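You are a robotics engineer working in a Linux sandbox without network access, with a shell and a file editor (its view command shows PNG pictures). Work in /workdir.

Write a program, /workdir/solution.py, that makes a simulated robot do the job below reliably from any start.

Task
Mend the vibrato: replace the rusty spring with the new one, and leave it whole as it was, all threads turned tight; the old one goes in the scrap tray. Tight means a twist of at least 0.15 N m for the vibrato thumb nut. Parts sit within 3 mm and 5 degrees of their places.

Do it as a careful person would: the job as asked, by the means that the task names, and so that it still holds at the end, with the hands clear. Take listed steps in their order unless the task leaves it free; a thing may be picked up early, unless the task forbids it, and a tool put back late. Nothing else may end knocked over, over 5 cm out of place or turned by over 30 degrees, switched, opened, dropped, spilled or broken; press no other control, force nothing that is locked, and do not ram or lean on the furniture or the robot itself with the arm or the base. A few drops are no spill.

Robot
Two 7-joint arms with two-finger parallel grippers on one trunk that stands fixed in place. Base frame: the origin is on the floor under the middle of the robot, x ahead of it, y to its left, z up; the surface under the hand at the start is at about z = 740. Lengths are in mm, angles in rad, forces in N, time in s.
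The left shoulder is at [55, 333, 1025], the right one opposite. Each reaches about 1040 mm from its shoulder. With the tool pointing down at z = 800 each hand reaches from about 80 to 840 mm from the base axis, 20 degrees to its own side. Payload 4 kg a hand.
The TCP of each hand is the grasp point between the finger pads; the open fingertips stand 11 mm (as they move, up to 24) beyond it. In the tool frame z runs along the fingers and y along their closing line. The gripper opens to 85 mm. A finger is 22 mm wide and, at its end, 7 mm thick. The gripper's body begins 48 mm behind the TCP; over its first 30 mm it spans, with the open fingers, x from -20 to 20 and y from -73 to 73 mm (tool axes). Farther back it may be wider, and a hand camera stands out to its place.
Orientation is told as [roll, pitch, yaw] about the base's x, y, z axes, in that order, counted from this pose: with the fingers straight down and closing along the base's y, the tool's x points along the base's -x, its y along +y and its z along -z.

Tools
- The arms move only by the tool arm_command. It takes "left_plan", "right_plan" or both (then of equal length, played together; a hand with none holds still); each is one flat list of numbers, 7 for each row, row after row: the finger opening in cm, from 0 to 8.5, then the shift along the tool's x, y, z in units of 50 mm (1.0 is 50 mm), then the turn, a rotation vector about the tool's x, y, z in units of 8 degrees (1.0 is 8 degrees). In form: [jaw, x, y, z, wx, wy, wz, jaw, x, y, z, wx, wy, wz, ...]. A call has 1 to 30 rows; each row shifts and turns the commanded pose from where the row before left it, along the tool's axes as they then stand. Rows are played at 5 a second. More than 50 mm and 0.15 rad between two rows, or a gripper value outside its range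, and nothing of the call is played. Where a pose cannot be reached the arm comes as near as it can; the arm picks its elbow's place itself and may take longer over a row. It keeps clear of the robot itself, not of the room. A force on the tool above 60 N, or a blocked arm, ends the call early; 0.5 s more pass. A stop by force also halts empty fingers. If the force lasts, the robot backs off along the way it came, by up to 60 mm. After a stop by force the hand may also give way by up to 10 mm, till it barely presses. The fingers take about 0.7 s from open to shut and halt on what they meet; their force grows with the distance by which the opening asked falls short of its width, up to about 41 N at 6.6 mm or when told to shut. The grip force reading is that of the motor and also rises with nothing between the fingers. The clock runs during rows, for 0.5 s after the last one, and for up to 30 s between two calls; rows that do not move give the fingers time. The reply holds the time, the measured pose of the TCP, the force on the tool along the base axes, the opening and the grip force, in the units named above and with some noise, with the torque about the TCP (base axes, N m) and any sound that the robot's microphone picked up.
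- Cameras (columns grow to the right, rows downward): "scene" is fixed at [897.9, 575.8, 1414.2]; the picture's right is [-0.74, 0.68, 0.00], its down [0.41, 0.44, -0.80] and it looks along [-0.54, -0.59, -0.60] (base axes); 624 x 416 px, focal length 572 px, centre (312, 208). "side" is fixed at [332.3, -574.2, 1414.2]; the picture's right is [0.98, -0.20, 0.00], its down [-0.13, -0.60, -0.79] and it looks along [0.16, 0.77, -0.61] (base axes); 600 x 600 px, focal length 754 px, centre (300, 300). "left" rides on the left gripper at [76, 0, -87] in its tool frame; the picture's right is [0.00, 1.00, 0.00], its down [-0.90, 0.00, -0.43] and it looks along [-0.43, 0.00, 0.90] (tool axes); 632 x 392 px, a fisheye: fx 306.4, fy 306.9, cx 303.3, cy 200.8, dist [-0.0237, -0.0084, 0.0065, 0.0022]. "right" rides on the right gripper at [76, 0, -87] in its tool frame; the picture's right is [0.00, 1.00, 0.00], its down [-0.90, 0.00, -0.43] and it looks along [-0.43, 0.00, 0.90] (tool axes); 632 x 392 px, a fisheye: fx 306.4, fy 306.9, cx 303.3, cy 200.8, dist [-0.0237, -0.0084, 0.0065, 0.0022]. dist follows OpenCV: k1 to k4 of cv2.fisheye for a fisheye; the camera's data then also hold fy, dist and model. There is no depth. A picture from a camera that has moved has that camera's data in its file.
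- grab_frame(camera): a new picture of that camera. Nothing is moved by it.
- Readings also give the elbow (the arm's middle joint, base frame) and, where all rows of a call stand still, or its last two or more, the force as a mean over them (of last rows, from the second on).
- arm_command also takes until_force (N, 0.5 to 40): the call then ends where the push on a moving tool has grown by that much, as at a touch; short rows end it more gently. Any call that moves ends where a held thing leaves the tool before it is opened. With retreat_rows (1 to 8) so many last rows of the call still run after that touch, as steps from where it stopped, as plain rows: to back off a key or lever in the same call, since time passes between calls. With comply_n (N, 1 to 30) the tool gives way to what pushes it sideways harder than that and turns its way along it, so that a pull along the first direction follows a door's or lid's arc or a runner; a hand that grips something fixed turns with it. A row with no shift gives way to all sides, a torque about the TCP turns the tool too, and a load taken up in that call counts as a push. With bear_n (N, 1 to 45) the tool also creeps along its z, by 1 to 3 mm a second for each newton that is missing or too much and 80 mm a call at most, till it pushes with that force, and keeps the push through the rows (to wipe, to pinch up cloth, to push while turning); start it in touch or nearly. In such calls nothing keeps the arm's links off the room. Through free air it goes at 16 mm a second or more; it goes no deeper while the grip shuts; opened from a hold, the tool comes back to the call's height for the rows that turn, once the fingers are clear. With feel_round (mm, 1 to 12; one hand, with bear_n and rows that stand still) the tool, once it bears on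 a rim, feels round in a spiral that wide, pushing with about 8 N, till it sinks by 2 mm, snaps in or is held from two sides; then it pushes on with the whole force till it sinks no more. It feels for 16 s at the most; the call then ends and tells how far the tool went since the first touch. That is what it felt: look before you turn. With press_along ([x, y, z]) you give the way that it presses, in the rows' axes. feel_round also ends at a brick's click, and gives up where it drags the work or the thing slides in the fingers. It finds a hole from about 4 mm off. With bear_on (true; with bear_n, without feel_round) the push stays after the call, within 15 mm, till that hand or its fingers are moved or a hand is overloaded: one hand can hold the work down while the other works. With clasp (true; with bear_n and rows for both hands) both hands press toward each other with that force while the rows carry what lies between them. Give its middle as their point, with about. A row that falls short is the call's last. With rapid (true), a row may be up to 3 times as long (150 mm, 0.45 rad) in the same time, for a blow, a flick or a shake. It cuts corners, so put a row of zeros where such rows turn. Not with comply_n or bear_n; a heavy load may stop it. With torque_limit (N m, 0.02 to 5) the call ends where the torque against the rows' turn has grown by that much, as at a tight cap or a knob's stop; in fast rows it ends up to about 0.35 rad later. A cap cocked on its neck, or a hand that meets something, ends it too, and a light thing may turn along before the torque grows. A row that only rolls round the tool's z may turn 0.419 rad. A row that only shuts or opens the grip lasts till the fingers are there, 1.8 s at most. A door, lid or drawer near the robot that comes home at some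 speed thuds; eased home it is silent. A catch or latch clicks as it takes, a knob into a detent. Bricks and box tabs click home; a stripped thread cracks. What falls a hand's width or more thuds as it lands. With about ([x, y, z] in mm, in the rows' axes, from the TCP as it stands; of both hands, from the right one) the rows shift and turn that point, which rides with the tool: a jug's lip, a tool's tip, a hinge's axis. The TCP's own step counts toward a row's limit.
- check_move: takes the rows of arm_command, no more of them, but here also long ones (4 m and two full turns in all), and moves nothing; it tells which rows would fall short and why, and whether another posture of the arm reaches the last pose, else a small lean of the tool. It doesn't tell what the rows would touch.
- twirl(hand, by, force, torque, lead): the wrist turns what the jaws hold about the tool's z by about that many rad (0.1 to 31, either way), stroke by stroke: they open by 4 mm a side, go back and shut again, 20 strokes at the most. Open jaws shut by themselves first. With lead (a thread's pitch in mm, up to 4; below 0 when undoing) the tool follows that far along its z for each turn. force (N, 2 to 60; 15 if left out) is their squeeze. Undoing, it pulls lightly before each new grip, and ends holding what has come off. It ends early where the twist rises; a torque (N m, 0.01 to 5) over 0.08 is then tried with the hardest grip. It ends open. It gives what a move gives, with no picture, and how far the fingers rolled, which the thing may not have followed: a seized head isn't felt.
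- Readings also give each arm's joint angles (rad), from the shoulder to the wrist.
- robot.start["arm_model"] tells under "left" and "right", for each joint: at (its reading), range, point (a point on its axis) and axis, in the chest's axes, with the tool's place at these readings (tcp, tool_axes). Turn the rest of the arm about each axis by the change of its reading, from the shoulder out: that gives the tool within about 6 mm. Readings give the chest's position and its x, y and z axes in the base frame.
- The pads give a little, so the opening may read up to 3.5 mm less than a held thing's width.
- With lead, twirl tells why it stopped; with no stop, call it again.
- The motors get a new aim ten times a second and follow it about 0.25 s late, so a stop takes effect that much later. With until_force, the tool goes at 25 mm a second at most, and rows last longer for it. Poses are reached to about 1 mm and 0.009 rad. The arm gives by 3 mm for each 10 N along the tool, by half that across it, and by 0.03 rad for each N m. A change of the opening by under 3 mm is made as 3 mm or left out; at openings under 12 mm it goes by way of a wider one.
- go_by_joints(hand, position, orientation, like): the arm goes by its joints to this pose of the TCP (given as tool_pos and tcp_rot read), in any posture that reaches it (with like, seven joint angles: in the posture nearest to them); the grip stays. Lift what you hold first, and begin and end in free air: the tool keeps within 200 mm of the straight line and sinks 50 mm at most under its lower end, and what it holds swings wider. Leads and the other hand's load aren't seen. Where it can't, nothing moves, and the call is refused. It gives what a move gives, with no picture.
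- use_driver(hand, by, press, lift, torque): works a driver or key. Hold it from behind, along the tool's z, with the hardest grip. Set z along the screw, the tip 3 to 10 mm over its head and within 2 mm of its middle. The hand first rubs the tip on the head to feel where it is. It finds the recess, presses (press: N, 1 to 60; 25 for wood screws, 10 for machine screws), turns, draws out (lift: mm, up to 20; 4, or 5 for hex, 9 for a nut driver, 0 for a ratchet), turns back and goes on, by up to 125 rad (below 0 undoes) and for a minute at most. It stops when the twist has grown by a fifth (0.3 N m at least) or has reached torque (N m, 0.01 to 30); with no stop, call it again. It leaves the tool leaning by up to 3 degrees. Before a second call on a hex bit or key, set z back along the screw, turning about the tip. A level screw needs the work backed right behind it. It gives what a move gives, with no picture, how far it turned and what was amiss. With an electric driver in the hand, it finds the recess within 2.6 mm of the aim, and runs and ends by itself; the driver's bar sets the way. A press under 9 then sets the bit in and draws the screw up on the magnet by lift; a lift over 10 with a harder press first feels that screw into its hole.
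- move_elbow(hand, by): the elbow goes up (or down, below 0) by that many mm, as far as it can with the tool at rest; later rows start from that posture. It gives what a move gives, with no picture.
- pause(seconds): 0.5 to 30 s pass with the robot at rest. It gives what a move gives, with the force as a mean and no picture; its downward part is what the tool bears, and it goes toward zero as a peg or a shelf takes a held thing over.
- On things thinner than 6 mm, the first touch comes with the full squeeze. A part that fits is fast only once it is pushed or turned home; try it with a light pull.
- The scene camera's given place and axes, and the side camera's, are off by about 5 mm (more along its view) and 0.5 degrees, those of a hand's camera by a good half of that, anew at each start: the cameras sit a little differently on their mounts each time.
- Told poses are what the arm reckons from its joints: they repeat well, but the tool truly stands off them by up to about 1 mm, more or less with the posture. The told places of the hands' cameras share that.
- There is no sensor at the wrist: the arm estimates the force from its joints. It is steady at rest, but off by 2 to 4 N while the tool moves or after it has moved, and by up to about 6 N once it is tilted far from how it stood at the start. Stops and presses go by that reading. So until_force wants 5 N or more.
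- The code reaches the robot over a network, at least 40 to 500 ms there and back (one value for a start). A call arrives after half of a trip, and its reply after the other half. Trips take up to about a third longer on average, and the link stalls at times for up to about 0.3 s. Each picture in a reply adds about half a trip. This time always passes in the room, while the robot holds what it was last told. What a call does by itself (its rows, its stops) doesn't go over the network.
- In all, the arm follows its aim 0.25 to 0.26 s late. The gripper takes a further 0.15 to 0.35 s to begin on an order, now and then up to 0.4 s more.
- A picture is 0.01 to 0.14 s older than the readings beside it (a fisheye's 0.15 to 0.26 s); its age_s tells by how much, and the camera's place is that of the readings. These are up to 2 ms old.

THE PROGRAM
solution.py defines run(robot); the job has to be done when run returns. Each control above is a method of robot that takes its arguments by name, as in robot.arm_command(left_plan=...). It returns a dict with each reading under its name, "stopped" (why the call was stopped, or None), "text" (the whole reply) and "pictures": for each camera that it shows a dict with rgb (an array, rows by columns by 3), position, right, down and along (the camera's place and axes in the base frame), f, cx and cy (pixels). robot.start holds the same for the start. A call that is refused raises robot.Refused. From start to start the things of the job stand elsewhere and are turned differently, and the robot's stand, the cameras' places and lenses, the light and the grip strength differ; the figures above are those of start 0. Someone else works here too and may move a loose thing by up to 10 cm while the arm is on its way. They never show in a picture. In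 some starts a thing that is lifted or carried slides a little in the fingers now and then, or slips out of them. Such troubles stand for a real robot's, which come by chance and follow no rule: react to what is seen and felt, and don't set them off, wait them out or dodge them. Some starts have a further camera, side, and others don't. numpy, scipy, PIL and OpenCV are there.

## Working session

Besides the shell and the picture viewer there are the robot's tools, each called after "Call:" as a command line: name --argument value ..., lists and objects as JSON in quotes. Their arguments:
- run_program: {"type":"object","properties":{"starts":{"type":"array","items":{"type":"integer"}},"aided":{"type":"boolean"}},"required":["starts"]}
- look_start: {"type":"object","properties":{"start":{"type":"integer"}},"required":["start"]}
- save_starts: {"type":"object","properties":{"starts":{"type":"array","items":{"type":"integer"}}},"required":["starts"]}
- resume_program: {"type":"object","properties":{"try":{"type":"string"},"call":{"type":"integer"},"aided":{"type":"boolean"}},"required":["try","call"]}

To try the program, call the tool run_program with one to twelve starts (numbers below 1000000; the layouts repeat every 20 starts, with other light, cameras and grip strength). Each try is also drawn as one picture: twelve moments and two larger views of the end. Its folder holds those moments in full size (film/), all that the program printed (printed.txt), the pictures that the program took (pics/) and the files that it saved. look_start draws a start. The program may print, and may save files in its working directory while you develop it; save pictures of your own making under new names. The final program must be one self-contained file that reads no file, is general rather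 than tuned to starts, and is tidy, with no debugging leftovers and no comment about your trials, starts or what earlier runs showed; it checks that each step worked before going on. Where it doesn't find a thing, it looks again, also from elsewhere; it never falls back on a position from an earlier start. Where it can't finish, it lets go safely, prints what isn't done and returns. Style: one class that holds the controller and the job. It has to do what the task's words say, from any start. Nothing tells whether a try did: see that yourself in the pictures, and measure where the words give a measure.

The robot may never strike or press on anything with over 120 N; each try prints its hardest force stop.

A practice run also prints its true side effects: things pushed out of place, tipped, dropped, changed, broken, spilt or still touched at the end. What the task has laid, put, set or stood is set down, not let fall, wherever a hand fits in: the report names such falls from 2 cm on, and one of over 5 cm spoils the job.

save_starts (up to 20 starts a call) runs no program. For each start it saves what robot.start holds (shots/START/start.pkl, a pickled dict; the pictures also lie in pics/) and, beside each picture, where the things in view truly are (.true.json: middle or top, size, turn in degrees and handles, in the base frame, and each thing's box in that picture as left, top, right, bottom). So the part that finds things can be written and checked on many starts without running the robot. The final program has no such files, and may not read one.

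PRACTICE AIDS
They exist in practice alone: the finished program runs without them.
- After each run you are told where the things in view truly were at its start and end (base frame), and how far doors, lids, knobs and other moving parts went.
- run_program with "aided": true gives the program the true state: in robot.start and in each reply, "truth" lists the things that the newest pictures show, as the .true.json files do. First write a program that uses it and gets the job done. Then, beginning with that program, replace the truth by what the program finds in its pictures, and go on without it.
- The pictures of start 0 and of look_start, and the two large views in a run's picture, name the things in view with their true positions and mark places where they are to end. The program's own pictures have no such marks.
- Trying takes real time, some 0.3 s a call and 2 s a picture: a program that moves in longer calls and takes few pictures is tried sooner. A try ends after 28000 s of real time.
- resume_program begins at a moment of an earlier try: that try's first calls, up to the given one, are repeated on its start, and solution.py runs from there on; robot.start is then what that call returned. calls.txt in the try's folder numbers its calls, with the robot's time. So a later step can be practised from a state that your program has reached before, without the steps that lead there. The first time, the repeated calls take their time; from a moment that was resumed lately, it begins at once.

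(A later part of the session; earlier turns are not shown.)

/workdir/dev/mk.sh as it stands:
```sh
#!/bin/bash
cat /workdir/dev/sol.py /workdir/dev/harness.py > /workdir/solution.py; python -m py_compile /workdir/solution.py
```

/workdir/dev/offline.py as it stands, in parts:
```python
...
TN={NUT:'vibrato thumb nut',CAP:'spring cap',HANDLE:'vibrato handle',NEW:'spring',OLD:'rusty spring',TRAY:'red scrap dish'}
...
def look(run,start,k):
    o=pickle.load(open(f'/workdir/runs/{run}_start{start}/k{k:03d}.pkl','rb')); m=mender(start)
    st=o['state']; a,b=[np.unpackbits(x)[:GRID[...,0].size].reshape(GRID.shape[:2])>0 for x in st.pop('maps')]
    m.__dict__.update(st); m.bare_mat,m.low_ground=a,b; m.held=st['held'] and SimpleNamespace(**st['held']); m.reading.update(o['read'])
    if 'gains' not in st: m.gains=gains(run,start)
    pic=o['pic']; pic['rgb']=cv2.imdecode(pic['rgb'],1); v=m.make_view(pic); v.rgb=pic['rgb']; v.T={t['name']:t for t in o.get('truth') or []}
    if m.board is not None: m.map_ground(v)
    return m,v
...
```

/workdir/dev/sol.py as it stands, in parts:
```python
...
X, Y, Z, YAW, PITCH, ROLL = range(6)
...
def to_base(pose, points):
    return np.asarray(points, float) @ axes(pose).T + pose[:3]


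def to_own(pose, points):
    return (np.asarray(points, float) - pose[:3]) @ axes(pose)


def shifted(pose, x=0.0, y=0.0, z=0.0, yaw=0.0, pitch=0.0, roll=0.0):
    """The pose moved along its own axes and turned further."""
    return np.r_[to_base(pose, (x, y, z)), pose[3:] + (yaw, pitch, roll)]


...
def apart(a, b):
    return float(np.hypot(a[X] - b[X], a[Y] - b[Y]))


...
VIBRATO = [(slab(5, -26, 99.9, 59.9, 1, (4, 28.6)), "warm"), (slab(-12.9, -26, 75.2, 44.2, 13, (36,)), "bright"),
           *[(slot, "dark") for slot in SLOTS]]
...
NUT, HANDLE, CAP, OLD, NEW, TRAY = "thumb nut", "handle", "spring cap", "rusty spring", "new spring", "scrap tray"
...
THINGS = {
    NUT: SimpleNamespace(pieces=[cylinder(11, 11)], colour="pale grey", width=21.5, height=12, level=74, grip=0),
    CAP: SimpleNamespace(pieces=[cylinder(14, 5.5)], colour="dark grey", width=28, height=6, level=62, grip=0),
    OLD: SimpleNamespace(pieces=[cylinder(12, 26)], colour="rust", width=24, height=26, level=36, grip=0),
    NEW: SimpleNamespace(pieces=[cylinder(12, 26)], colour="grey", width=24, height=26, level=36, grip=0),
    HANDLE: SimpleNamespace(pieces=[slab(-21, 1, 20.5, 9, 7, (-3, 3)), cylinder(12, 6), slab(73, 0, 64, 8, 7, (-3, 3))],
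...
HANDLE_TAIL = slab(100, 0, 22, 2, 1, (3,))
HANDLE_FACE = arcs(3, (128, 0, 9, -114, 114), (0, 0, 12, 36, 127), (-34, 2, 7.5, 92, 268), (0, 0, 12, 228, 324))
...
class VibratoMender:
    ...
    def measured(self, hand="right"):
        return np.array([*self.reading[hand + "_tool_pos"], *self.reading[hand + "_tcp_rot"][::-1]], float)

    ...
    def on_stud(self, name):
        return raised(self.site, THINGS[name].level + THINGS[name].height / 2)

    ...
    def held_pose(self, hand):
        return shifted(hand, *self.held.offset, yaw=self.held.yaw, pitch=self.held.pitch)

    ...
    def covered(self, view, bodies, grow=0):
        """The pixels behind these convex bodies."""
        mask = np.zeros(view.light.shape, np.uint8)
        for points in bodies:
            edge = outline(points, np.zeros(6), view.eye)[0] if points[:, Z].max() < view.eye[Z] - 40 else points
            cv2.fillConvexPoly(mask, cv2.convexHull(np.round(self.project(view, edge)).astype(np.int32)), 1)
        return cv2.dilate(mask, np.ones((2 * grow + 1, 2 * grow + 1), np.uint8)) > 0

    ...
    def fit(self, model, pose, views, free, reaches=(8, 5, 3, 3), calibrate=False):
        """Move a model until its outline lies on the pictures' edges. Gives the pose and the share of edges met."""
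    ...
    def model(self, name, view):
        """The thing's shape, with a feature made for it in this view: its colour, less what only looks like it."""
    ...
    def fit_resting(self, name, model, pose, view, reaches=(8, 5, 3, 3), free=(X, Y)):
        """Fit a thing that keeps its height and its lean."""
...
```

```bash
cat /tmp/bash_jobs.1000/234a513a2da8/stdout
```

```text
nut close n 126 miss 0 low 16 err med/90/max [  1.59   2.87 448.17] share 10/50 [0.45 0.88] worst [('014', 58, 131, 0.0), ('014', 58, 182, 0.0), ('014', 58, 240, 0.0)]
nut near n 207 miss 17 low 18 err med/90/max [1.48 2.29 7.15] share 10/50 [0.64 1.  ] worst [('016', 62, 124, 0.0), ('020', 66, 195, 0.0), ('020', 66, 201, 0.0)]
nut far n 459 miss 60 low 66 err med/90/max [1.47 2.92 6.95] share 10/50 [0. 1.] worst [('012', 11, 241, 0.0), ('012', 12, 160, 0.0), ('012', 12, 174, 0.0)]
nut false 205 >.55: 114 [('014', 59, 211, 1.0, [774.0, 174.0, 746.0]), ('016', 62, 119, 1.0, [593.0, -7.0, 759.0]), ('017', 65, 353, 1.0, [443.0, -156.0, 759.0]), ('017', 65, 382, 1.0, [442.0, -155.0, 759.0])]
cap close n 88 miss 0 low 8 err med/90/max [ 1.29  2.69 97.47] share 10/50 [0.75 1.  ] worst [('014', 51, 155, 0.0), ('014', 55, 155, 0.0), ('014', 57, 160, 0.0)]
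cap near n 129 miss 15 low 17 err med/90/max [1.32 2.16 3.02] share 10/50 [0. 1.] worst [('016', 53, 106, 0.0), ('016', 53, 108, 0.0), ('017', 61, 364, 0.0)]
cap far n 241 miss 40 low 45 err med/90/max [1.37 2.72 5.84] share 10/50 [0. 1.] worst [('012', 3, 147, 0.0), ('012', 7, 154, 0.0), ('016', 53, 110, 0.0)]
cap false 130 >.55: 98 [('012', 7, 283, 1.0, [447.0, -40.0, 803.0]), ('024', 1037, 163, 1.0, [307.0, -216.0, 756.0]), ('025', 1007, 131, 1.0, [462.0, -184.0, 756.0]), ('025', 1037, 145, 0.99, [523.0, -73.0, 767.0])]
handle close n 95 miss 0 low 1 err med/90/max [ 1.45  2.45 96.09] share 10/50 [0.79 1.  ] worst [('027', 1016, 317, 0.07)]
handle near n 114 miss 10 low 10 err med/90/max [1.43 2.29 3.06] share 10/50 [0.81 1.  ] worst [('016', 58, 105, 0.0), ('016', 58, 107, 0.0), ('027', 1006, 293, 0.0)]
handle far n 110 miss 12 low 13 err med/90/max [1.5  2.88 4.95] share 10/50 [0.   0.98] worst [('016', 58, 114, 0.0), ('016', 58, 120, 0.0), ('016', 58, 130, 0.0)]
handle false 49 >.55: 24 [('027', 1016, 314, 0.97, [536.0, 155.0, 792.0]), ('025', 1007, 184, 0.88, [493.0, -11.0, 786.0]), ('024', 1039, 194, 0.8, [599.0, 38.0, 786.0]), ('027', 1006, 359, 0.76, [492.0, 283.0, 756.0])]
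new close n 115 miss 0 low 9 err med/90/max [ 1.56  3.17 95.39] share 10/50 [0.69 0.92] worst [('012', 12, 199, 0.0), ('012', 8, 145, 0.0), ('014', 42, 188, 0.0)]
new near n 157 miss 3 low 6 err med/90/max [1.48 2.33 7.66] share 10/50 [0.72 0.98] worst [('014', 58, 145, 0.0), ('017', 61, 232, 0.0), ('017', 61, 236, 0.0)]
new far n 252 miss 20 low 24 err med/90/max [1.68 2.99 6.01] share 10/50 [0.63 0.85] worst [('014', 45, 124, 0.0), ('014', 45, 132, 0.0), ('014', 58, 122, 0.0)]
new false 170 >.55: 95 [('012', 6, 147, 1.0, [413.0, 105.0, 765.0]), ('017', 62, 335, 0.96, [480.0, 125.0, 765.0]), ('025', 1008, 129, 0.88, [335.0, -24.0, 765.0]), ('014', 58, 187, 0.86, [278.0, -32.0, 765.0])]
old close n 4 miss 0 low 0 err med/90/max [1.44 1.62 1.69] share 10/50 [0.67 0.77] worst []
old near n 62 miss 0 low 1 err med/90/max [1.37 2.17 2.56] share 10/50 [0.73 0.96] worst [('024', 1014, 151, 0.46)]
old far n 267 miss 7 low 7 err med/90/max [1.57 2.5  6.26] share 10/50 [0.9 1. ] worst [('012', 11, 278, 0.0), ('017', 61, 377, 0.0), ('017', 61, 445, 0.0)]
old false 103 >.55: 53 [('027', 1006, 293, 0.87, [276.0, -1.0, 752.0]), ('024', 1054, 244, 0.85, [270.0, -491.0, 753.0]), ('027', 1016, 120, 0.83, [479.0, 148.0, 801.0]), ('012', 10, 198, 0.82, [398.0, 129.0, 795.0])]
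tray close n 1 miss 0 low 0 err med/90/max [1.55 1.55 1.55] share 10/50 [0.89 0.89] worst []
tray near n 141 miss 0 low 0 err med/90/max [1.34 2.34 2.97] share 10/50 [0.93 0.97] worst []
tray far n 305 miss 1 low 5 err med/90/max [2.21 3.87 6.6 ] share 10/50 [0.68 0.84] worst [('020', 70, 232, 0.0), ('024', 1054, 83, 0.41), ('017', 61, 411, 0.52)]
tray false 30 >.55: 21 [('014', 58, 243, 0.81, [353.0, -194.0, 766.0]), ('012', 11, 214, 0.66, [505.0, -277.0, 766.0]), ('014', 54, 158, 0.63, [386.0, -186.0, 766.0]), ('017', 64, 385, 0.61, [477.0, -164.0, 766.0])]

real	7m13.689s
user	12m48.187s
sys	0m43.967s
nut close n 126 miss 0 low 13 err med/90/max [  1.62   2.97 448.17] share 10/50 [0.53 0.88] worst [('014', 58, 131, 0.0), ('014', 58, 182, 0.0), ('014', 58, 240, 0.0)]
nut near n 207 miss 1 low 2 err med/90/max [1.51 2.26 7.43] share 10/50 [0.85 1.  ] worst [('016', 62, 124, 0.0), ('016', 62, 119, 0.5)]
nut far n 459 miss 49 low 51 err med/90/max [1.5  3.   7.78] share 10/50 [0. 1.] worst [('012', 11, 241, 0.0), ('012', 12, 160, 0.0), ('012', 12, 174, 0.0)]
nut false 205 >.55: 124 [('012', 9, 156, 1.0, [412.0, -73.0, 800.0]), ('016', 62, 119, 1.0, [593.0, -7.0, 759.0]), ('017', 65, 353, 1.0, [443.0, -156.0, 759.0]), ('017', 65, 382, 1.0, [442.0, -155.0, 759.0])]
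cap close n 88 miss 0 low 8 err med/90/max [ 1.3   2.7  97.47] share 10/50 [0.86 1.  ] worst [('014', 51, 155, 0.0), ('014', 55, 155, 0.0), ('014', 57, 160, 0.0)]
cap near n 129 miss 15 low 17 err med/90/max [1.29 2.17 3.02] share 10/50 [0. 1.] worst [('016', 53, 106, 0.0), ('016', 53, 108, 0.0), ('017', 61, 360, 0.0)]
cap far n 241 miss 40 low 43 err med/90/max [1.34 2.7  5.83] share 10/50 [0. 1.] worst [('012', 3, 147, 0.0), ('012', 7, 154, 0.0), ('016', 53, 110, 0.0)]
cap false 125 >.55: 77 [('024', 1037, 163, 1.0, [307.0, -216.0, 756.0]), ('025', 1007, 131, 1.0, [462.0, -184.0, 756.0]), ('012', 7, 288, 0.96, [574.0, -106.0, 767.0]), ('017', 64, 200, 0.94, [410.0, -45.0, 767.0])]
handle close n 95 miss 0 low 1 err med/90/max [ 1.47  2.42 96.2 ] share 10/50 [0.78 1.  ] worst [('027', 1016, 317, 0.03)]
handle near n 114 miss 10 low 10 err med/90/max [1.41 2.3  3.02] share 10/50 [0.81 1.  ] worst [('016', 58, 105, 0.0), ('016', 58, 107, 0.0), ('027', 1006, 293, 0.0)]
handle far n 110 miss 12 low 14 err med/90/max [1.47 2.97 7.06] share 10/50 [0.   0.99] worst [('016', 58, 114, 0.0), ('016', 58, 120, 0.0), ('016', 58, 130, 0.0)]
handle false 61 >.55: 36 [('017', 61, 460, 0.91, [437.0, 55.0, 792.0]), ('012', 7, 304, 0.83, [315.0, 97.0, 756.0]), ('012', 12, 140, 0.79, [307.0, -77.0, 756.0]), ('016', 58, 103, 0.78, [447.0, -53.0, 786.0])]
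new close n 115 miss 0 low 9 err med/90/max [ 1.59  3.23 95.39] share 10/50 [0.74 0.92] worst [('012', 12, 199, 0.0), ('012', 8, 145, 0.0), ('014', 42, 188, 0.0)]
new near n 157 miss 2 low 4 err med/90/max [1.48 2.19 4.16] share 10/50 [0.74 0.98] worst [('017', 61, 232, 0.0), ('017', 61, 236, 0.0), ('020', 71, 136, 0.5)]
new far n 252 miss 17 low 18 err med/90/max [1.7  2.91 6.1 ] share 10/50 [0.67 0.88] worst [('012', 11, 137, 0.0), ('014', 45, 124, 0.0), ('014', 45, 132, 0.0)]
new false 160 >.55: 86 [('017', 62, 335, 0.96, [480.0, 126.0, 765.0]), ('012', 6, 147, 0.95, [415.0, 103.0, 765.0]), ('017', 62, 243, 0.94, [575.0, -79.0, 765.0]), ('025', 1008, 88, 0.9, [418.0, -23.0, 800.0])]
old close n 4 miss 0 low 0 err med/90/max [1.56 1.67 1.71] share 10/50 [0.63 0.79] worst []
old near n 62 miss 0 low 0 err med/90/max [1.42 2.21 2.65] share 10/50 [0.84 0.98] worst [('024', 1014, 151, 0.56)]
old far n 267 miss 6 low 7 err med/90/max [1.57 2.5  6.44] share 10/50 [0.9 1. ] worst [('012', 11, 278, 0.0), ('017', 61, 377, 0.0), ('017', 61, 445, 0.0)]
old false 84 >.55: 43 [('027', 1006, 293, 0.87, [275.0, -1.0, 752.0]), ('012', 10, 198, 0.84, [398.0, 129.0, 795.0]), ('024', 1054, 225, 0.83, [503.0, 90.0, 796.0]), ('017', 65, 349, 0.82, [402.0, 85.0, 795.0])]
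tray close n 1 miss 0 low 0 err med/90/max [1.49 1.49 1.49] share 10/50 [0.89 0.89] worst []
tray near n 141 miss 0 low 0 err med/90/max [1.33 2.34 2.98] share 10/50 [0.93 0.97] worst []
tray far n 305 miss 0 low 3 err med/90/max [2.18 3.86 6.62] share 10/50 [0.69 0.87] worst [('017', 61, 445, 0.48), ('017', 61, 570, 0.51), ('017', 61, 411, 0.52)]
tray false 29 >.55: 20 [('014', 58, 243, 0.83, [353.0, -194.0, 766.0]), ('012', 11, 214, 0.66, [505.0, -277.0, 766.0]), ('014', 54, 158, 0.63, [386.0, -185.0, 766.0]), ('017', 64, 385, 0.61, [477.0, -164.0, 766.0])]

real	7m16.948s
user	13m3.306s
sys	0m48.351s
```

```bash
cd /workdir/dev; cat > t63.py <<'EOF'
from offline import *
import re,os,multiprocessing as mp
def items():
    out=[]
    for r in ('020','024','025','026','027','028','029','034'):
        for d in sorted(glob.glob(f'/workdir/runs/{r}_start*')):
            s=int(d.split('start')[1]); n=0
            if not os.path.exists(d+'/log.txt'): continue
            for l in open(d+'/log.txt'):
                if ' LOOK ' in l:
                    w=l.split()[2]; k=int(l.split()[0])
                    if w.startswith('look<check_grasp'): out.append((r,s,k,'grasp'))
                    elif w.startswith('look<check_vibrato'):
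                        n+=1
                        if n%2: out.append((r,s,k,'vib'))
                    elif w.startswith('look<all_is_home'): out.append((r,s,k,'tail'))
                    elif w.startswith('look<pick_up'): out.append((r,s,k,'face'))
    return out
def one(a):
    r,s,k,what=a; res=[]
    for wb in (0,1):
        if wb: os.environ.pop('NOWB',None)
        else: os.environ['NOWB']='1'
        m,v=look(r,s,k)
        if what=='grasp':
            if not m.held: return None
            name=m.held.name; pose=m.held_pose(m.measured())
            seen,share=m.fit_resting(name,m.model(name,v),pose,v,(10,6,3,3),(X,))
            t=v.T.get(TN[name]); tr=np.nan
            if t: tr=to_own(pose,t['centre'])[X]-48*(name==HANDLE)
            res.append((to_own(pose,seen[:3])[X],share,tr)); tag=name
        elif what=='vib':
            site,share=m.fit(VIBRATO,m.site,[v],(X,Y,YAW)); res.append((site[X],share,site[Y])); tag='vib'
        elif what=='tail':
            m.model(HANDLE,v); tail=v.features[HANDLE][m.covered(v,[to_base(m.on_stud(HANDLE),HANDLE_TAIL)])]; res.append((0,(tail>50).mean(),0)); tag='tail'
        else:
            if HANDLE not in m.loose or apart(shifted(m.loose[HANDLE],35),m.measured())>20: return None
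            near,_=m.fit_resting(HANDLE,m.model(HANDLE,v),m.loose[HANDLE],v)
            u,d=(m.fit_resting(HANDLE,[(f,HANDLE)],near,v)[1] for f in (HANDLE_FACE,HANDLE_FACE[::-1]*(1,-1,1))); res.append((0,u-d,0)); tag='face'
    return tag,(r,s,k),res
if __name__=='__main__':
    cv2.setNumThreads(1)
    with mp.Pool(2) as P: R=[x for x in P.map(one,items(),chunksize=8) if x]
    pickle.dump(R,open('/tmp/t63.pkl','wb'))
    for tag in sorted({x[0] for x in R}):
        ids=[x[1] for x in R if x[0]==tag]; A=np.array([x[2] for x in R if x[0]==tag])
        print(tag,len(A))
        for wb in (0,1):
            a=A[:,wb]; print('  wb',wb,'share pct 0/2/10/50',np.percentile(a[:,1],[0,2,10,50]),end=' ')
            if tag in THINGS: print('err vs truth 50/90/100',np.nanpercentile(np.abs(a[:,0]-a[:,2]),[50,90,100]),'n>1.5',int(((np.abs(a[:,0])>1.5)&(a[:,1]>.5)).sum()),end='')
            print()
        if tag=='vib': print('  shift',np.percentile(np.hypot(A[:,0,0]-A[:,1,0],A[:,0,2]-A[:,1,2]),[50,90,99,100]))
        if tag=='face': print('  ',sorted([(round(a[1,1],2),round(a[0,1],2),i) for a,i in zip(A,ids)])[:14])
EOF
time python t63.py
```

```text
face 105
  wb 0 share pct 0/2/10/50 [-0.26 -0.26 -0.11  0.24] 
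  wb 1 share pct 0/2/10/50 [-0.26 -0.26 -0.02  0.24] 
   [(np.float64(-0.26), np.float64(-0.26), ('026', 1013, 122)), (np.float64(-0.26), np.float64(-0.26), ('026', 1013, 198)), (np.float64(-0.26), np.float64(-0.26), ('026', 1013, 238)), (np.float64(-0.26), np.float64(-0.26), ('026', 1013, 278)), (np.float64(-0.26), np.float64(-0.26), ('034', 3009, 193)), (np.float64(-0.25), np.float64(-0.25), ('034', 3000, 184)), (np.float64(-0.25), np.float64(-0.25), ('034', 3019, 196)), (np.float64(-0.24), np.float64(-0.25), ('034', 3010, 207)), (np.float64(-0.23), np.float64(-0.23), ('034', 3001, 205)), (np.float64(-0.22), np.float64(-0.22), ('034', 3019, 207)), (np.float64(-0.03), np.float64(-0.06), ('026', 1013, 106)), (np.float64(-0.01), np.float64(0.08), ('027', 1006, 303)), (np.float64(0.0), np.float64(-0.11), ('027', 1016, 317)), (np.float64(0.0), np.float64(0.0), ('029', 2014, 185))]
handle 91
  wb 0 share pct 0/2/10/50 [0.   0.   0.   0.61] err vs truth 50/90/100 [0.91 1.8  2.95] n>1.5 2
  wb 1 share pct 0/2/10/50 [0.   0.   0.   0.61] err vs truth 50/90/100 [1.08 1.89 3.68] n>1.5 2
new spring 87
  wb 0 share pct 0/2/10/50 [0.29 0.39 0.57 0.8 ] err vs truth 50/90/100 [1.13 2.86 3.88] n>1.5 10
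  wb 1 share pct 0/2/10/50 [0.29 0.41 0.59 0.86] err vs truth 50/90/100 [1.11 2.75 3.92] n>1.5 8
spring cap 71
  wb 0 share pct 0/2/10/50 [0.48 0.53 0.65 0.92] err vs truth 50/90/100 [1.29 2.33 3.44] n>1.5 2
  wb 1 share pct 0/2/10/50 [0.48 0.56 0.67 0.92] err vs truth 50/90/100 [1.28 2.34 3.39] n>1.5 2
tail 32
  wb 0 share pct 0/2/10/50 [0.   0.01 0.69 0.74] 
  wb 1 share pct 0/2/10/50 [0.   0.01 0.69 0.74] 
thumb nut 78
  wb 0 share pct 0/2/10/50 [0.   0.   0.42 0.9 ] err vs truth 50/90/100 [0.93 2.01 2.83] n>1.5 1
  wb 1 share pct 0/2/10/50 [0.   0.   0.7  0.92] err vs truth 50/90/100 [0.97 2.05 2.51] n>1.5 1
vib 426
  wb 0 share pct 0/2/10/50 [0.88 0.91 0.93 0.96] 
  wb 1 share pct 0/2/10/50 [0.88 0.91 0.93 0.96] 
  shift [0.   0.01 0.02 0.02]
real	2m2.564s
user	3m20.505s
sys	0m27.267s
```

```bash
cd /workdir/dev; ./mk.sh; grep -n '^_FLIP\|^_RESUME\|^_DROPS\|^_SAG' ../solution.py
```

```text
1464:_DROPS = 0
1529:_SAG = False
1539:_FLIP = False
1551:_RESUME = None
```

Call:
run_program --starts '[3002,2026,2027,2028,2029,2030,2031,2032,2033,2034,2035,2036]'

```text
start 3002: the program ran to its end; ended at 621 s after 229 calls; force stops 0; side effects: none; picture: runs/035_start3002/film.png
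truly, at the start (base frame, mm): spring middle [576.0, -90.0, 766.0], turned -92.0 degrees; spring cap middle [520.0, 155.0, 818.0], turned -90.0 degrees; vibrato handle middle [520.0, 203.0, 824.0], turned -90.0 degrees; vibrato thumb nut middle [520.0, 155.0, 833.0], turned -90.0 degrees; rusty spring middle [520.0, 155.0, 802.0], turned -90.0 degrees; scrap tray top [451.0, -50.0, 757.0], turned -90.0 degrees; red scrap dish middle [451.0, -50.0, 766.0], turned -90.0 degrees; spring vibrato middle [546.0, 160.0, 793.0], turned -90.0 degrees; vibrato work board middle [526.0, 185.0, 750.0], turned -90.0 degrees
truly, at the end (base frame, mm): spring middle [517.0, 152.0, 802.0], turned -122.0 degrees; spring cap middle [518.0, 152.0, 818.0], turned -89.0 degrees; vibrato handle middle [518.0, 199.0, 824.0], turned -90.0 degrees; vibrato thumb nut middle [518.0, 152.0, 833.0], turned 42.0 degrees; rusty spring middle [451.0, -50.0, 770.0], turned -90.0 degrees; scrap tray top [451.0, -50.0, 757.0], turned -90.0 degrees; spring vibrato middle [544.0, 157.0, 793.0], turned -89.0 degrees; vibrato work board middle [526.0, 185.0, 750.0], turned -90.0 degrees; red scrap dish middle [451.0, -50.0, 766.0], turned -90.0 degrees; flannel middle [815.0, 483.0, 760.0], its own corners [[810.0, 586.0, 741.0], [749.0, 476.0, 742.0], [820.0, 359.0, 754.0], [885.0, 580.0, 741.0]], 30% lying open; vibrato leaflet middle [859.0, 89.0, 873.0], turned -89.0 degrees; care kit work board middle [566.0, 15.0, 576.0], turned -90.0 degrees
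The vibrato is mended.

start 2026: the program ran to its end; ended at 745 s after 344 calls; force stops 0; side effects: none; picture: runs/035_start2026/film.png
truly, at the start (base frame, mm): spring middle [601.0, -85.0, 766.0], turned -21.0 degrees; spring cap middle [470.0, 105.0, 818.0], turned -90.0 degrees; vibrato handle middle [470.0, 153.0, 824.0], turned -90.0 degrees; vibrato thumb nut middle [470.0, 105.0, 833.0], turned -90.0 degrees; rusty spring middle [470.0, 105.0, 802.0], turned -90.0 degrees; scrap tray top [474.0, -117.0, 757.0], turned 168.0 degrees; red scrap dish middle [474.0, -117.0, 766.0], turned 168.0 degrees; spring vibrato middle [496.0, 110.0, 793.0], turned -90.0 degrees; vibrato work board middle [476.0, 135.0, 750.0], turned -90.0 degrees; vibrato leaflet middle [800.0, -25.0, 873.0], turned -86.0 degrees
truly, at the end (base frame, mm): spring middle [466.0, 105.0, 802.0], turned 45.0 degrees; spring cap middle [465.0, 104.0, 818.0], turned -93.0 degrees; vibrato handle middle [465.0, 152.0, 824.0], turned -90.0 degrees; vibrato thumb nut middle [466.0, 105.0, 833.0], turned 43.0 degrees; rusty spring middle [472.0, -117.0, 770.0], turned -101.0 degrees; scrap tray top [474.0, -117.0, 757.0], turned 168.0 degrees; spring vibrato middle [492.0, 109.0, 793.0], turned -90.0 degrees; vibrato work board middle [476.0, 135.0, 750.0], turned -90.0 degrees; red scrap dish middle [474.0, -117.0, 766.0], turned 168.0 degrees; flannel middle [765.0, 434.0, 760.0], its own corners [[760.0, 536.0, 741.0], [699.0, 426.0, 742.0], [770.0, 310.0, 754.0], [835.0, 530.0, 741.0]], 30% lying open; vibrato leaflet middle [800.0, -25.0, 873.0], turned -86.0 degrees
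Trying again: the handle slipped out of the fingers.
Trying again: the handle is not on the stud.
Trying again: the handle slipped out of the fingers.
Trying again: the new spring slipped out of the fingers.
The vibrato is mended.

start 2027: the program ran to its end; ended at 559 s after 230 calls; force stops 0; side effects: none; picture: runs/035_start2027/film.png
truly, at the start (base frame, mm): spring middle [464.0, -185.0, 766.0], turned -146.0 degrees; spring cap middle [420.0, 55.0, 818.0], turned -90.0 degrees; vibrato handle middle [420.0, 103.0, 824.0], turned -90.0 degrees; vibrato thumb nut middle [420.0, 55.0, 833.0], turned -90.0 degrees; rusty spring middle [420.0, 55.0, 802.0], turned -90.0 degrees; scrap tray top [351.0, -150.0, 757.0], turned -90.0 degrees; red scrap dish middle [351.0, -150.0, 766.0], turned -90.0 degrees; spring vibrato middle [446.0, 60.0, 793.0], turned -90.0 degrees; vibrato work board middle [426.0, 85.0, 750.0], turned -90.0 degrees; vibrato leaflet middle [710.0, -40.0, 873.0], turned -85.0 degrees; flannel middle [715.0, 384.0, 760.0], its own corners [[710.0, 486.0, 741.0], [649.0, 376.0, 742.0], [720.0, 259.0, 754.0], [785.0, 480.0, 741.0]], 30% lying open
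truly, at the end (base frame, mm): spring middle [420.0, 51.0, 802.0], turned -146.0 degrees; spring cap middle [419.0, 51.0, 818.0], turned -90.0 degrees; vibrato handle middle [419.0, 99.0, 824.0], turned -90.0 degrees; vibrato thumb nut middle [420.0, 52.0, 833.0], turned 33.0 degrees; rusty spring middle [352.0, -149.0, 770.0], turned -89.0 degrees; scrap tray top [351.0, -150.0, 757.0], turned -90.0 degrees; spring vibrato middle [446.0, 57.0, 793.0], turned -90.0 degrees; vibrato work board middle [426.0, 85.0, 750.0], turned -90.0 degrees; red scrap dish middle [351.0, -150.0, 766.0], turned -90.0 degrees; vibrato leaflet middle [710.0, -40.0, 873.0], turned -85.0 degrees; flannel middle [715.0, 384.0, 760.0], its own corners [[710.0, 486.0, 741.0], [649.0, 376.0, 742.0], [720.0, 259.0, 754.0], [785.0, 480.0, 741.0]], 30% lying open
The vibrato is mended.

start 2028: the program ran to its end; ended at 639 s after 275 calls; force stops 0; side effects: none; picture: runs/035_start2028/film.png
truly, at the start (base frame, mm): spring middle [533.0, -232.0, 766.0], turned 174.0 degrees; spring cap middle [420.0, 5.0, 818.0], turned -90.0 degrees; vibrato handle middle [420.0, 53.0, 824.0], turned -90.0 degrees; vibrato thumb nut middle [420.0, 5.0, 833.0], turned -90.0 degrees; rusty spring middle [420.0, 5.0, 802.0], turned -90.0 degrees; scrap tray top [426.0, -168.0, 757.0], turned -178.0 degrees; red scrap dish middle [426.0, -168.0, 766.0], turned -178.0 degrees; spring vibrato middle [446.0, 10.0, 793.0], turned -90.0 degrees; vibrato work board middle [426.0, 35.0, 750.0], turned -90.0 degrees; vibrato leaflet middle [757.0, -114.0, 873.0], turned -92.0 degrees
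truly, at the end (base frame, mm): spring middle [420.0, 2.0, 802.0], turned 168.0 degrees; spring cap middle [420.0, 2.0, 818.0], turned -88.0 degrees; vibrato handle middle [419.0, 50.0, 824.0], turned -90.0 degrees; vibrato thumb nut middle [420.0, 3.0, 833.0], turned 86.0 degrees; rusty spring middle [427.0, -168.0, 770.0], turned -89.0 degrees; scrap tray top [426.0, -168.0, 757.0], turned -178.0 degrees; spring vibrato middle [446.0, 8.0, 793.0], turned -89.0 degrees; vibrato work board middle [426.0, 35.0, 750.0], turned -90.0 degrees; red scrap dish middle [426.0, -168.0, 766.0], turned -178.0 degrees; flannel middle [715.0, 334.0, 760.0], its own corners [[710.0, 436.0, 741.0], [649.0, 326.0, 742.0], [720.0, 209.0, 754.0], [785.0, 430.0, 741.0]], 30% lying open; vibrato leaflet middle [757.0, -114.0, 873.0], turned -92.0 degrees
Trying again: the new spring would not go home.
The vibrato is mended.

start 2029: the program ran to its end; ended at 567 s after 236 calls; force stops 0; side effects: none; picture: runs/035_start2029/film.png
truly, at the start (base frame, mm): spring middle [541.0, -159.0, 766.0], turned 96.0 degrees; spring cap middle [420.0, -45.0, 818.0], turned -90.0 degrees; vibrato handle middle [420.0, 3.0, 824.0], turned -90.0 degrees; vibrato thumb nut middle [420.0, -45.0, 833.0], turned -90.0 degrees; rusty spring middle [420.0, -45.0, 802.0], turned -90.0 degrees; scrap tray top [351.0, -250.0, 757.0], turned -90.0 degrees; red scrap dish middle [351.0, -250.0, 766.0], turned -90.0 degrees; spring vibrato middle [446.0, -40.0, 793.0], turned -90.0 degrees; vibrato work board middle [426.0, -15.0, 750.0], turned -90.0 degrees; vibrato leaflet middle [762.0, -165.0, 873.0], turned -69.0 degrees; flannel middle [715.0, 284.0, 760.0],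 its own corners [[710.0, 386.0, 741.0], [649.0, 276.0, 742.0], [720.0, 159.0, 754.0], [785.0, 380.0, 741.0]], 30% lying open
truly, at the end (base frame, mm): spring middle [420.0, -48.0, 802.0], turned 36.0 degrees; spring cap middle [420.0, -48.0, 818.0], turned -89.0 degrees; vibrato handle middle [420.0, 0.0, 824.0], turned -90.0 degrees; vibrato thumb nut middle [419.0, -47.0, 833.0], turned 168.0 degrees; rusty spring middle [352.0, -249.0, 770.0], turned -90.0 degrees; scrap tray top [351.0, -250.0, 757.0], turned -90.0 degrees; spring vibrato middle [445.0, -42.0, 793.0], turned -90.0 degrees; vibrato work board middle [426.0, -15.0, 750.0], turned -90.0 degrees; red scrap dish middle [351.0, -250.0, 766.0], turned -90.0 degrees; flannel middle [715.0, 284.0, 760.0], its own corners [[710.0, 386.0, 741.0], [649.0, 276.0, 742.0], [720.0, 159.0, 754.0], [785.0, 380.0, 741.0]], 30% lying open; vibrato leaflet middle [762.0, -165.0, 873.0], turned -69.0 degrees; care kit work board middle [466.0, -185.0, 576.0], turned -90.0 degrees
Trying again: the new spring did not sit well in the fingers.
The vibrato is mended.

start 2030: the program ran to its end; ended at 646 s after 238 calls; force stops 0; side effects: none; picture: runs/035_start2030/film.png
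truly, at the start (base frame, mm): spring middle [294.0, 59.0, 766.0], turned 98.0 degrees; spring cap middle [370.0, 55.0, 818.0], turned -90.0 degrees; vibrato handle middle [370.0, 103.0, 824.0], turned -90.0 degrees; vibrato thumb nut middle [370.0, 55.0, 833.0], turned -90.0 degrees; rusty spring middle [370.0, 55.0, 802.0], turned -90.0 degrees; scrap tray top [417.0, -192.0, 757.0], turned -19.0 degrees; red scrap dish middle [417.0, -192.0, 766.0], turned -19.0 degrees; spring vibrato middle [396.0, 60.0, 793.0], turned -90.0 degrees; vibrato leaflet middle [695.0, -17.0, 873.0], turned -82.0 degrees; vibrato work board middle [376.0, 85.0, 750.0], turned -90.0 degrees; flannel middle [665.0, 383.0, 760.0], its own corners [[660.0, 486.0, 741.0], [599.0, 376.0, 742.0], [670.0, 259.0, 754.0], [735.0, 480.0, 741.0]], 30% lying open
truly, at the end (base frame, mm): spring middle [367.0, 54.0, 802.0], turned 23.0 degrees; spring cap middle [368.0, 54.0, 818.0], turned -91.0 degrees; vibrato handle middle [369.0, 102.0, 824.0], turned -91.0 degrees; vibrato thumb nut middle [368.0, 55.0, 833.0], turned 48.0 degrees; rusty spring middle [418.0, -192.0, 770.0], turned -109.0 degrees; scrap tray top [417.0, -192.0, 757.0], turned -19.0 degrees; spring vibrato middle [394.0, 59.0, 793.0], turned -90.0 degrees; vibrato work board middle [376.0, 85.0, 750.0], turned -90.0 degrees; red scrap dish middle [417.0, -192.0, 766.0], turned -19.0 degrees; flannel middle [665.0, 383.0, 760.0], its own corners [[660.0, 486.0, 741.0], [599.0, 376.0, 742.0], [670.0, 259.0, 754.0], [735.0, 480.0, 741.0]], 30% lying open; vibrato leaflet middle [695.0, -17.0, 873.0], turned -82.0 degrees
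The vibrato is mended.

start 2031: the program ran to its end; ended at 643 s after 262 calls; force stops 0; side effects: none; picture: runs/035_start2031/film.png
truly, at the start (base frame, mm): spring middle [556.0, -58.0, 766.0], turned -179.0 degrees; spring cap middle [420.0, 5.0, 818.0], turned -90.0 degrees; vibrato handle middle [420.0, 53.0, 824.0], turned -90.0 degrees; vibrato thumb nut middle [420.0, 5.0, 833.0], turned -90.0 degrees; rusty spring middle [420.0, 5.0, 802.0], turned -90.0 degrees; scrap tray top [505.0, -257.0, 757.0], turned 38.0 degrees; red scrap dish middle [505.0, -257.0, 766.0], turned 38.0 degrees; vibrato leaflet middle [733.0, -86.0, 873.0], turned -85.0 degrees; spring vibrato middle [446.0, 10.0, 793.0], turned -90.0 degrees; vibrato work board middle [426.0, 35.0, 750.0], turned -90.0 degrees
truly, at the end (base frame, mm): spring middle [421.0, 2.0, 802.0], turned 105.0 degrees; spring cap middle [421.0, 2.0, 818.0], turned -90.0 degrees; vibrato handle middle [421.0, 50.0, 824.0], turned -90.0 degrees; vibrato thumb nut middle [421.0, 3.0, 833.0], turned 79.0 degrees; rusty spring middle [507.0, -257.0, 770.0], turned -52.0 degrees; scrap tray top [506.0, -257.0, 757.0], turned 38.0 degrees; spring vibrato middle [447.0, 8.0, 793.0], turned -90.0 degrees; vibrato work board middle [426.0, 35.0, 750.0], turned -90.0 degrees; red scrap dish middle [506.0, -257.0, 766.0], turned 38.0 degrees; vibrato leaflet middle [733.0, -86.0, 873.0], turned -85.0 degrees; flannel middle [715.0, 334.0, 760.0], its own corners [[710.0, 436.0, 741.0], [649.0, 326.0, 742.0], [720.0, 209.0, 754.0], [785.0, 430.0, 741.0]], 30% lying open
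Trying again: the thumb nut slipped out of the fingers.
Trying again: the handle slipped out of the fingers.
The vibrato is mended.

start 2032: the program ran to its end; ended at 576 s after 234 calls; force stops 0; side effects: none; picture: runs/035_start2032/film.png
truly, at the start (base frame, mm): spring middle [573.0, -104.0, 766.0], turned -144.0 degrees; spring cap middle [420.0, 5.0, 818.0], turned -90.0 degrees; vibrato handle middle [420.0, 53.0, 824.0], turned -90.0 degrees; vibrato thumb nut middle [420.0, 5.0, 833.0], turned -90.0 degrees; rusty spring middle [420.0, 5.0, 802.0], turned -90.0 degrees; scrap tray top [407.0, -170.0, 757.0], turned -171.0 degrees; red scrap dish middle [407.0, -170.0, 766.0], turned -171.0 degrees; spring vibrato middle [446.0, 10.0, 793.0], turned -90.0 degrees; vibrato work board middle [426.0, 35.0, 750.0], turned -90.0 degrees; vibrato leaflet middle [771.0, -143.0, 873.0], turned -82.0 degrees
truly, at the end (base frame, mm): spring middle [414.0, 3.0, 802.0], turned 47.0 degrees; spring cap middle [414.0, 3.0, 818.0], turned -92.0 degrees; vibrato handle middle [412.0, 51.0, 824.0], turned -88.0 degrees; vibrato thumb nut middle [414.0, 4.0, 833.0], turned 75.0 degrees; rusty spring middle [405.0, -171.0, 770.0], turned -82.0 degrees; scrap tray top [407.0, -170.0, 757.0], turned -171.0 degrees; spring vibrato middle [440.0, 9.0, 793.0], turned -90.0 degrees; vibrato work board middle [426.0, 35.0, 750.0], turned -90.0 degrees; red scrap dish middle [407.0, -170.0, 766.0], turned -171.0 degrees; flannel middle [715.0, 334.0, 760.0], its own corners [[710.0, 436.0, 741.0], [649.0, 326.0, 742.0], [720.0, 209.0, 754.0], [785.0, 430.0, 741.0]], 30% lying open; vibrato leaflet middle [771.0, -143.0, 873.0], turned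 -82.0 degrees
Trying again: the new spring is not where it was a moment ago.
The vibrato is mended.

start 2033: the program ran to its end; ended at 733 s after 262 calls; force stops 0; side effects: none; picture: runs/035_start2033/film.png
truly, at the start (base frame, mm): spring middle [521.0, -195.0, 766.0], turned 137.0 degrees; spring cap middle [420.0, -45.0, 818.0], turned -90.0 degrees; vibrato handle middle [420.0, 3.0, 824.0], turned -90.0 degrees; vibrato thumb nut middle [420.0, -45.0, 833.0], turned -90.0 degrees; rusty spring middle [420.0, -45.0, 802.0], turned -90.0 degrees; scrap tray top [393.0, -210.0, 757.0], turned 162.0 degrees; vibrato leaflet middle [720.0, -201.0, 873.0], turned -82.0 degrees; red scrap dish middle [393.0, -210.0, 766.0], turned 162.0 degrees; spring vibrato middle [446.0, -40.0, 793.0], turned -90.0 degrees; vibrato work board middle [426.0, -15.0, 750.0], turned -90.0 degrees
truly, at the end (base frame, mm): spring middle [417.0, -50.0, 802.0], turned -168.0 degrees; spring cap middle [417.0, -50.0, 818.0], turned -91.0 degrees; vibrato handle middle [416.0, -2.0, 824.0], turned -89.0 degrees; vibrato thumb nut middle [417.0, -49.0, 833.0], turned -16.0 degrees; rusty spring middle [394.0, -210.0, 770.0], turned -108.0 degrees; scrap tray top [393.0, -210.0, 757.0], turned 162.0 degrees; spring vibrato middle [443.0, -44.0, 793.0], turned -89.0 degrees; vibrato work board middle [426.0, -15.0, 750.0], turned -90.0 degrees; red scrap dish middle [393.0, -210.0, 766.0], turned 162.0 degrees; flannel middle [715.0, 284.0, 760.0], its own corners [[710.0, 386.0, 741.0], [649.0, 276.0, 742.0], [720.0, 159.0, 754.0], [785.0, 380.0, 741.0]], 30% lying open; vibrato leaflet middle [720.0, -201.0, 873.0], turned -82.0 degrees
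Trying again: the new spring would not go home.
The vibrato is mended.

start 2034: the program ran to its end; ended at 555 s after 211 calls; force stops 0; side effects: none; picture: runs/035_start2034/film.png
truly, at the start (base frame, mm): spring middle [486.0, -210.0, 766.0], turned 123.0 degrees; spring cap middle [470.0, 5.0, 818.0], turned -90.0 degrees; vibrato handle middle [470.0, 53.0, 824.0], turned -90.0 degrees; vibrato thumb nut middle [470.0, 5.0, 833.0], turned -90.0 degrees; rusty spring middle [470.0, 5.0, 802.0], turned -90.0 degrees; scrap tray top [401.0, -200.0, 757.0], turned -90.0 degrees; spring vibrato middle [496.0, 10.0, 793.0], turned -90.0 degrees; vibrato work board middle [476.0, 35.0, 750.0], turned -90.0 degrees; red scrap dish middle [401.0, -200.0, 766.0], turned -90.0 degrees; vibrato leaflet middle [787.0, -127.0, 873.0], turned -97.0 degrees; flannel middle [765.0, 334.0, 760.0], its own corners [[760.0, 436.0, 741.0], [699.0, 326.0, 742.0], [770.0, 210.0, 754.0], [835.0, 430.0, 741.0]], 30% lying open
truly, at the end (base frame, mm): spring middle [470.0, 3.0, 802.0], turned 124.0 degrees; spring cap middle [469.0, 4.0, 818.0], turned -89.0 degrees; vibrato handle middle [470.0, 51.0, 824.0], turned -90.0 degrees; vibrato thumb nut middle [470.0, 4.0, 833.0], turned 170.0 degrees; rusty spring middle [402.0, -199.0, 770.0], turned -89.0 degrees; scrap tray top [401.0, -200.0, 757.0], turned -90.0 degrees; spring vibrato middle [496.0, 9.0, 793.0], turned -89.0 degrees; vibrato work board middle [476.0, 35.0, 750.0], turned -90.0 degrees; red scrap dish middle [401.0, -200.0, 766.0], turned -90.0 degrees; flannel middle [765.0, 334.0, 760.0], its own corners [[760.0, 436.0, 741.0], [699.0, 326.0, 742.0], [770.0, 210.0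, 754.0], [835.0, 430.0, 741.0]], 30% lying open; vibrato leaflet middle [787.0, -127.0, 873.0], turned -97.0 degrees; care kit work board middle [516.0, -135.0, 576.0], turned -90.0 degrees
The vibrato is mended.

start 2035: the program ran to its end; ended at 636 s after 221 calls; force stops 0; side effects: none; picture: runs/035_start2035/film.png
truly, at the start (base frame, mm): spring middle [454.0, -160.0, 766.0], turned 165.0 degrees; spring cap middle [370.0, 55.0, 818.0], turned -90.0 degrees; vibrato handle middle [370.0, 103.0, 824.0], turned -90.0 degrees; vibrato thumb nut middle [370.0, 55.0, 833.0], turned -90.0 degrees; rusty spring middle [370.0, 55.0, 802.0], turned -90.0 degrees; scrap tray top [301.0, -150.0, 757.0], turned -90.0 degrees; spring vibrato middle [396.0, 60.0, 793.0], turned -90.0 degrees; vibrato work board middle [376.0, 85.0, 750.0], turned -90.0 degrees; flannel middle [665.0, 383.0, 760.0], its own corners [[660.0, 486.0, 741.0], [599.0, 376.0, 742.0], [670.0, 259.0, 754.0], [735.0, 480.0, 741.0]], 30% lying open; vibrato leaflet middle [680.0, 17.0, 873.0], turned -89.0 degrees; red scrap dish middle [301.0, -150.0, 766.0], turned -90.0 degrees
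truly, at the end (base frame, mm): spring middle [368.0, 52.0, 802.0], turned 165.0 degrees; spring cap middle [369.0, 53.0, 818.0], turned -92.0 degrees; vibrato handle middle [369.0, 100.0, 824.0], turned -91.0 degrees; vibrato thumb nut middle [368.0, 53.0, 833.0], turned 33.0 degrees; rusty spring middle [300.0, -150.0, 770.0], turned -90.0 degrees; scrap tray top [301.0, -150.0, 757.0], turned -90.0 degrees; spring vibrato middle [394.0, 58.0, 793.0], turned -91.0 degrees; vibrato work board middle [376.0, 85.0, 750.0], turned -90.0 degrees; red scrap dish middle [301.0, -150.0, 766.0], turned -90.0 degrees; vibrato leaflet middle [680.0, 17.0, 873.0], turned -89.0 degrees; flannel middle [665.0, 383.0, 760.0], its own corners [[660.0, 486.0, 741.0], [599.0, 376.0, 742.0], [670.0, 259.0, 754.0], [735.0, 480.0, 741.0]], 30% lying open
The vibrato is mended.

start 2036: the program ran to its end; ended at 695 s after 277 calls; force stops 0; side effects: none; picture: runs/035_start2036/film.png
truly, at the start (base frame, mm): spring middle [580.0, -152.0, 766.0], turned -53.0 degrees; spring cap middle [470.0, 105.0, 818.0], turned -90.0 degrees; vibrato handle middle [470.0, 153.0, 824.0], turned -90.0 degrees; vibrato thumb nut middle [470.0, 105.0, 833.0], turned -90.0 degrees; rusty spring middle [470.0, 105.0, 802.0], turned -90.0 degrees; scrap tray top [488.0, -90.0, 757.0], turned 96.0 degrees; red scrap dish middle [488.0, -90.0, 766.0], turned 96.0 degrees; spring vibrato middle [496.0, 110.0, 793.0], turned -90.0 degrees; vibrato leaflet middle [759.0, 54.0, 873.0], turned -88.0 degrees; vibrato work board middle [476.0, 135.0, 750.0], turned -90.0 degrees; flannel middle [765.0, 433.0, 760.0], its own corners [[760.0, 536.0, 741.0], [699.0, 426.0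, 742.0], [770.0, 309.0, 754.0], [835.0, 530.0, 741.0]], 30% lying open
truly, at the end (base frame, mm): spring middle [474.0, 102.0, 802.0], turned 128.0 degrees; spring cap middle [473.0, 103.0, 818.0], turned -88.0 degrees; vibrato handle middle [473.0, 150.0, 824.0], turned -89.0 degrees; vibrato thumb nut middle [474.0, 103.0, 833.0], turned 46.0 degrees; rusty spring middle [490.0, -91.0, 770.0], turned -91.0 degrees; scrap tray top [488.0, -90.0, 757.0], turned 96.0 degrees; spring vibrato middle [500.0, 108.0, 793.0], turned -89.0 degrees; vibrato work board middle [476.0, 135.0, 750.0], turned -90.0 degrees; red scrap dish middle [488.0, -90.0, 766.0], turned 96.0 degrees; vibrato leaflet middle [759.0, 54.0, 873.0], turned -88.0 degrees; flannel middle [765.0, 433.0, 760.0], its own corners [[760.0, 536.0, 741.0], [699.0, 426.0, 742.0], [770.0, 309.0, 754.0], [835.0, 530.0, 741.0]], 30% lying open
Trying again: the handle slipped out of the fingers.
The vibrato is mended.
```

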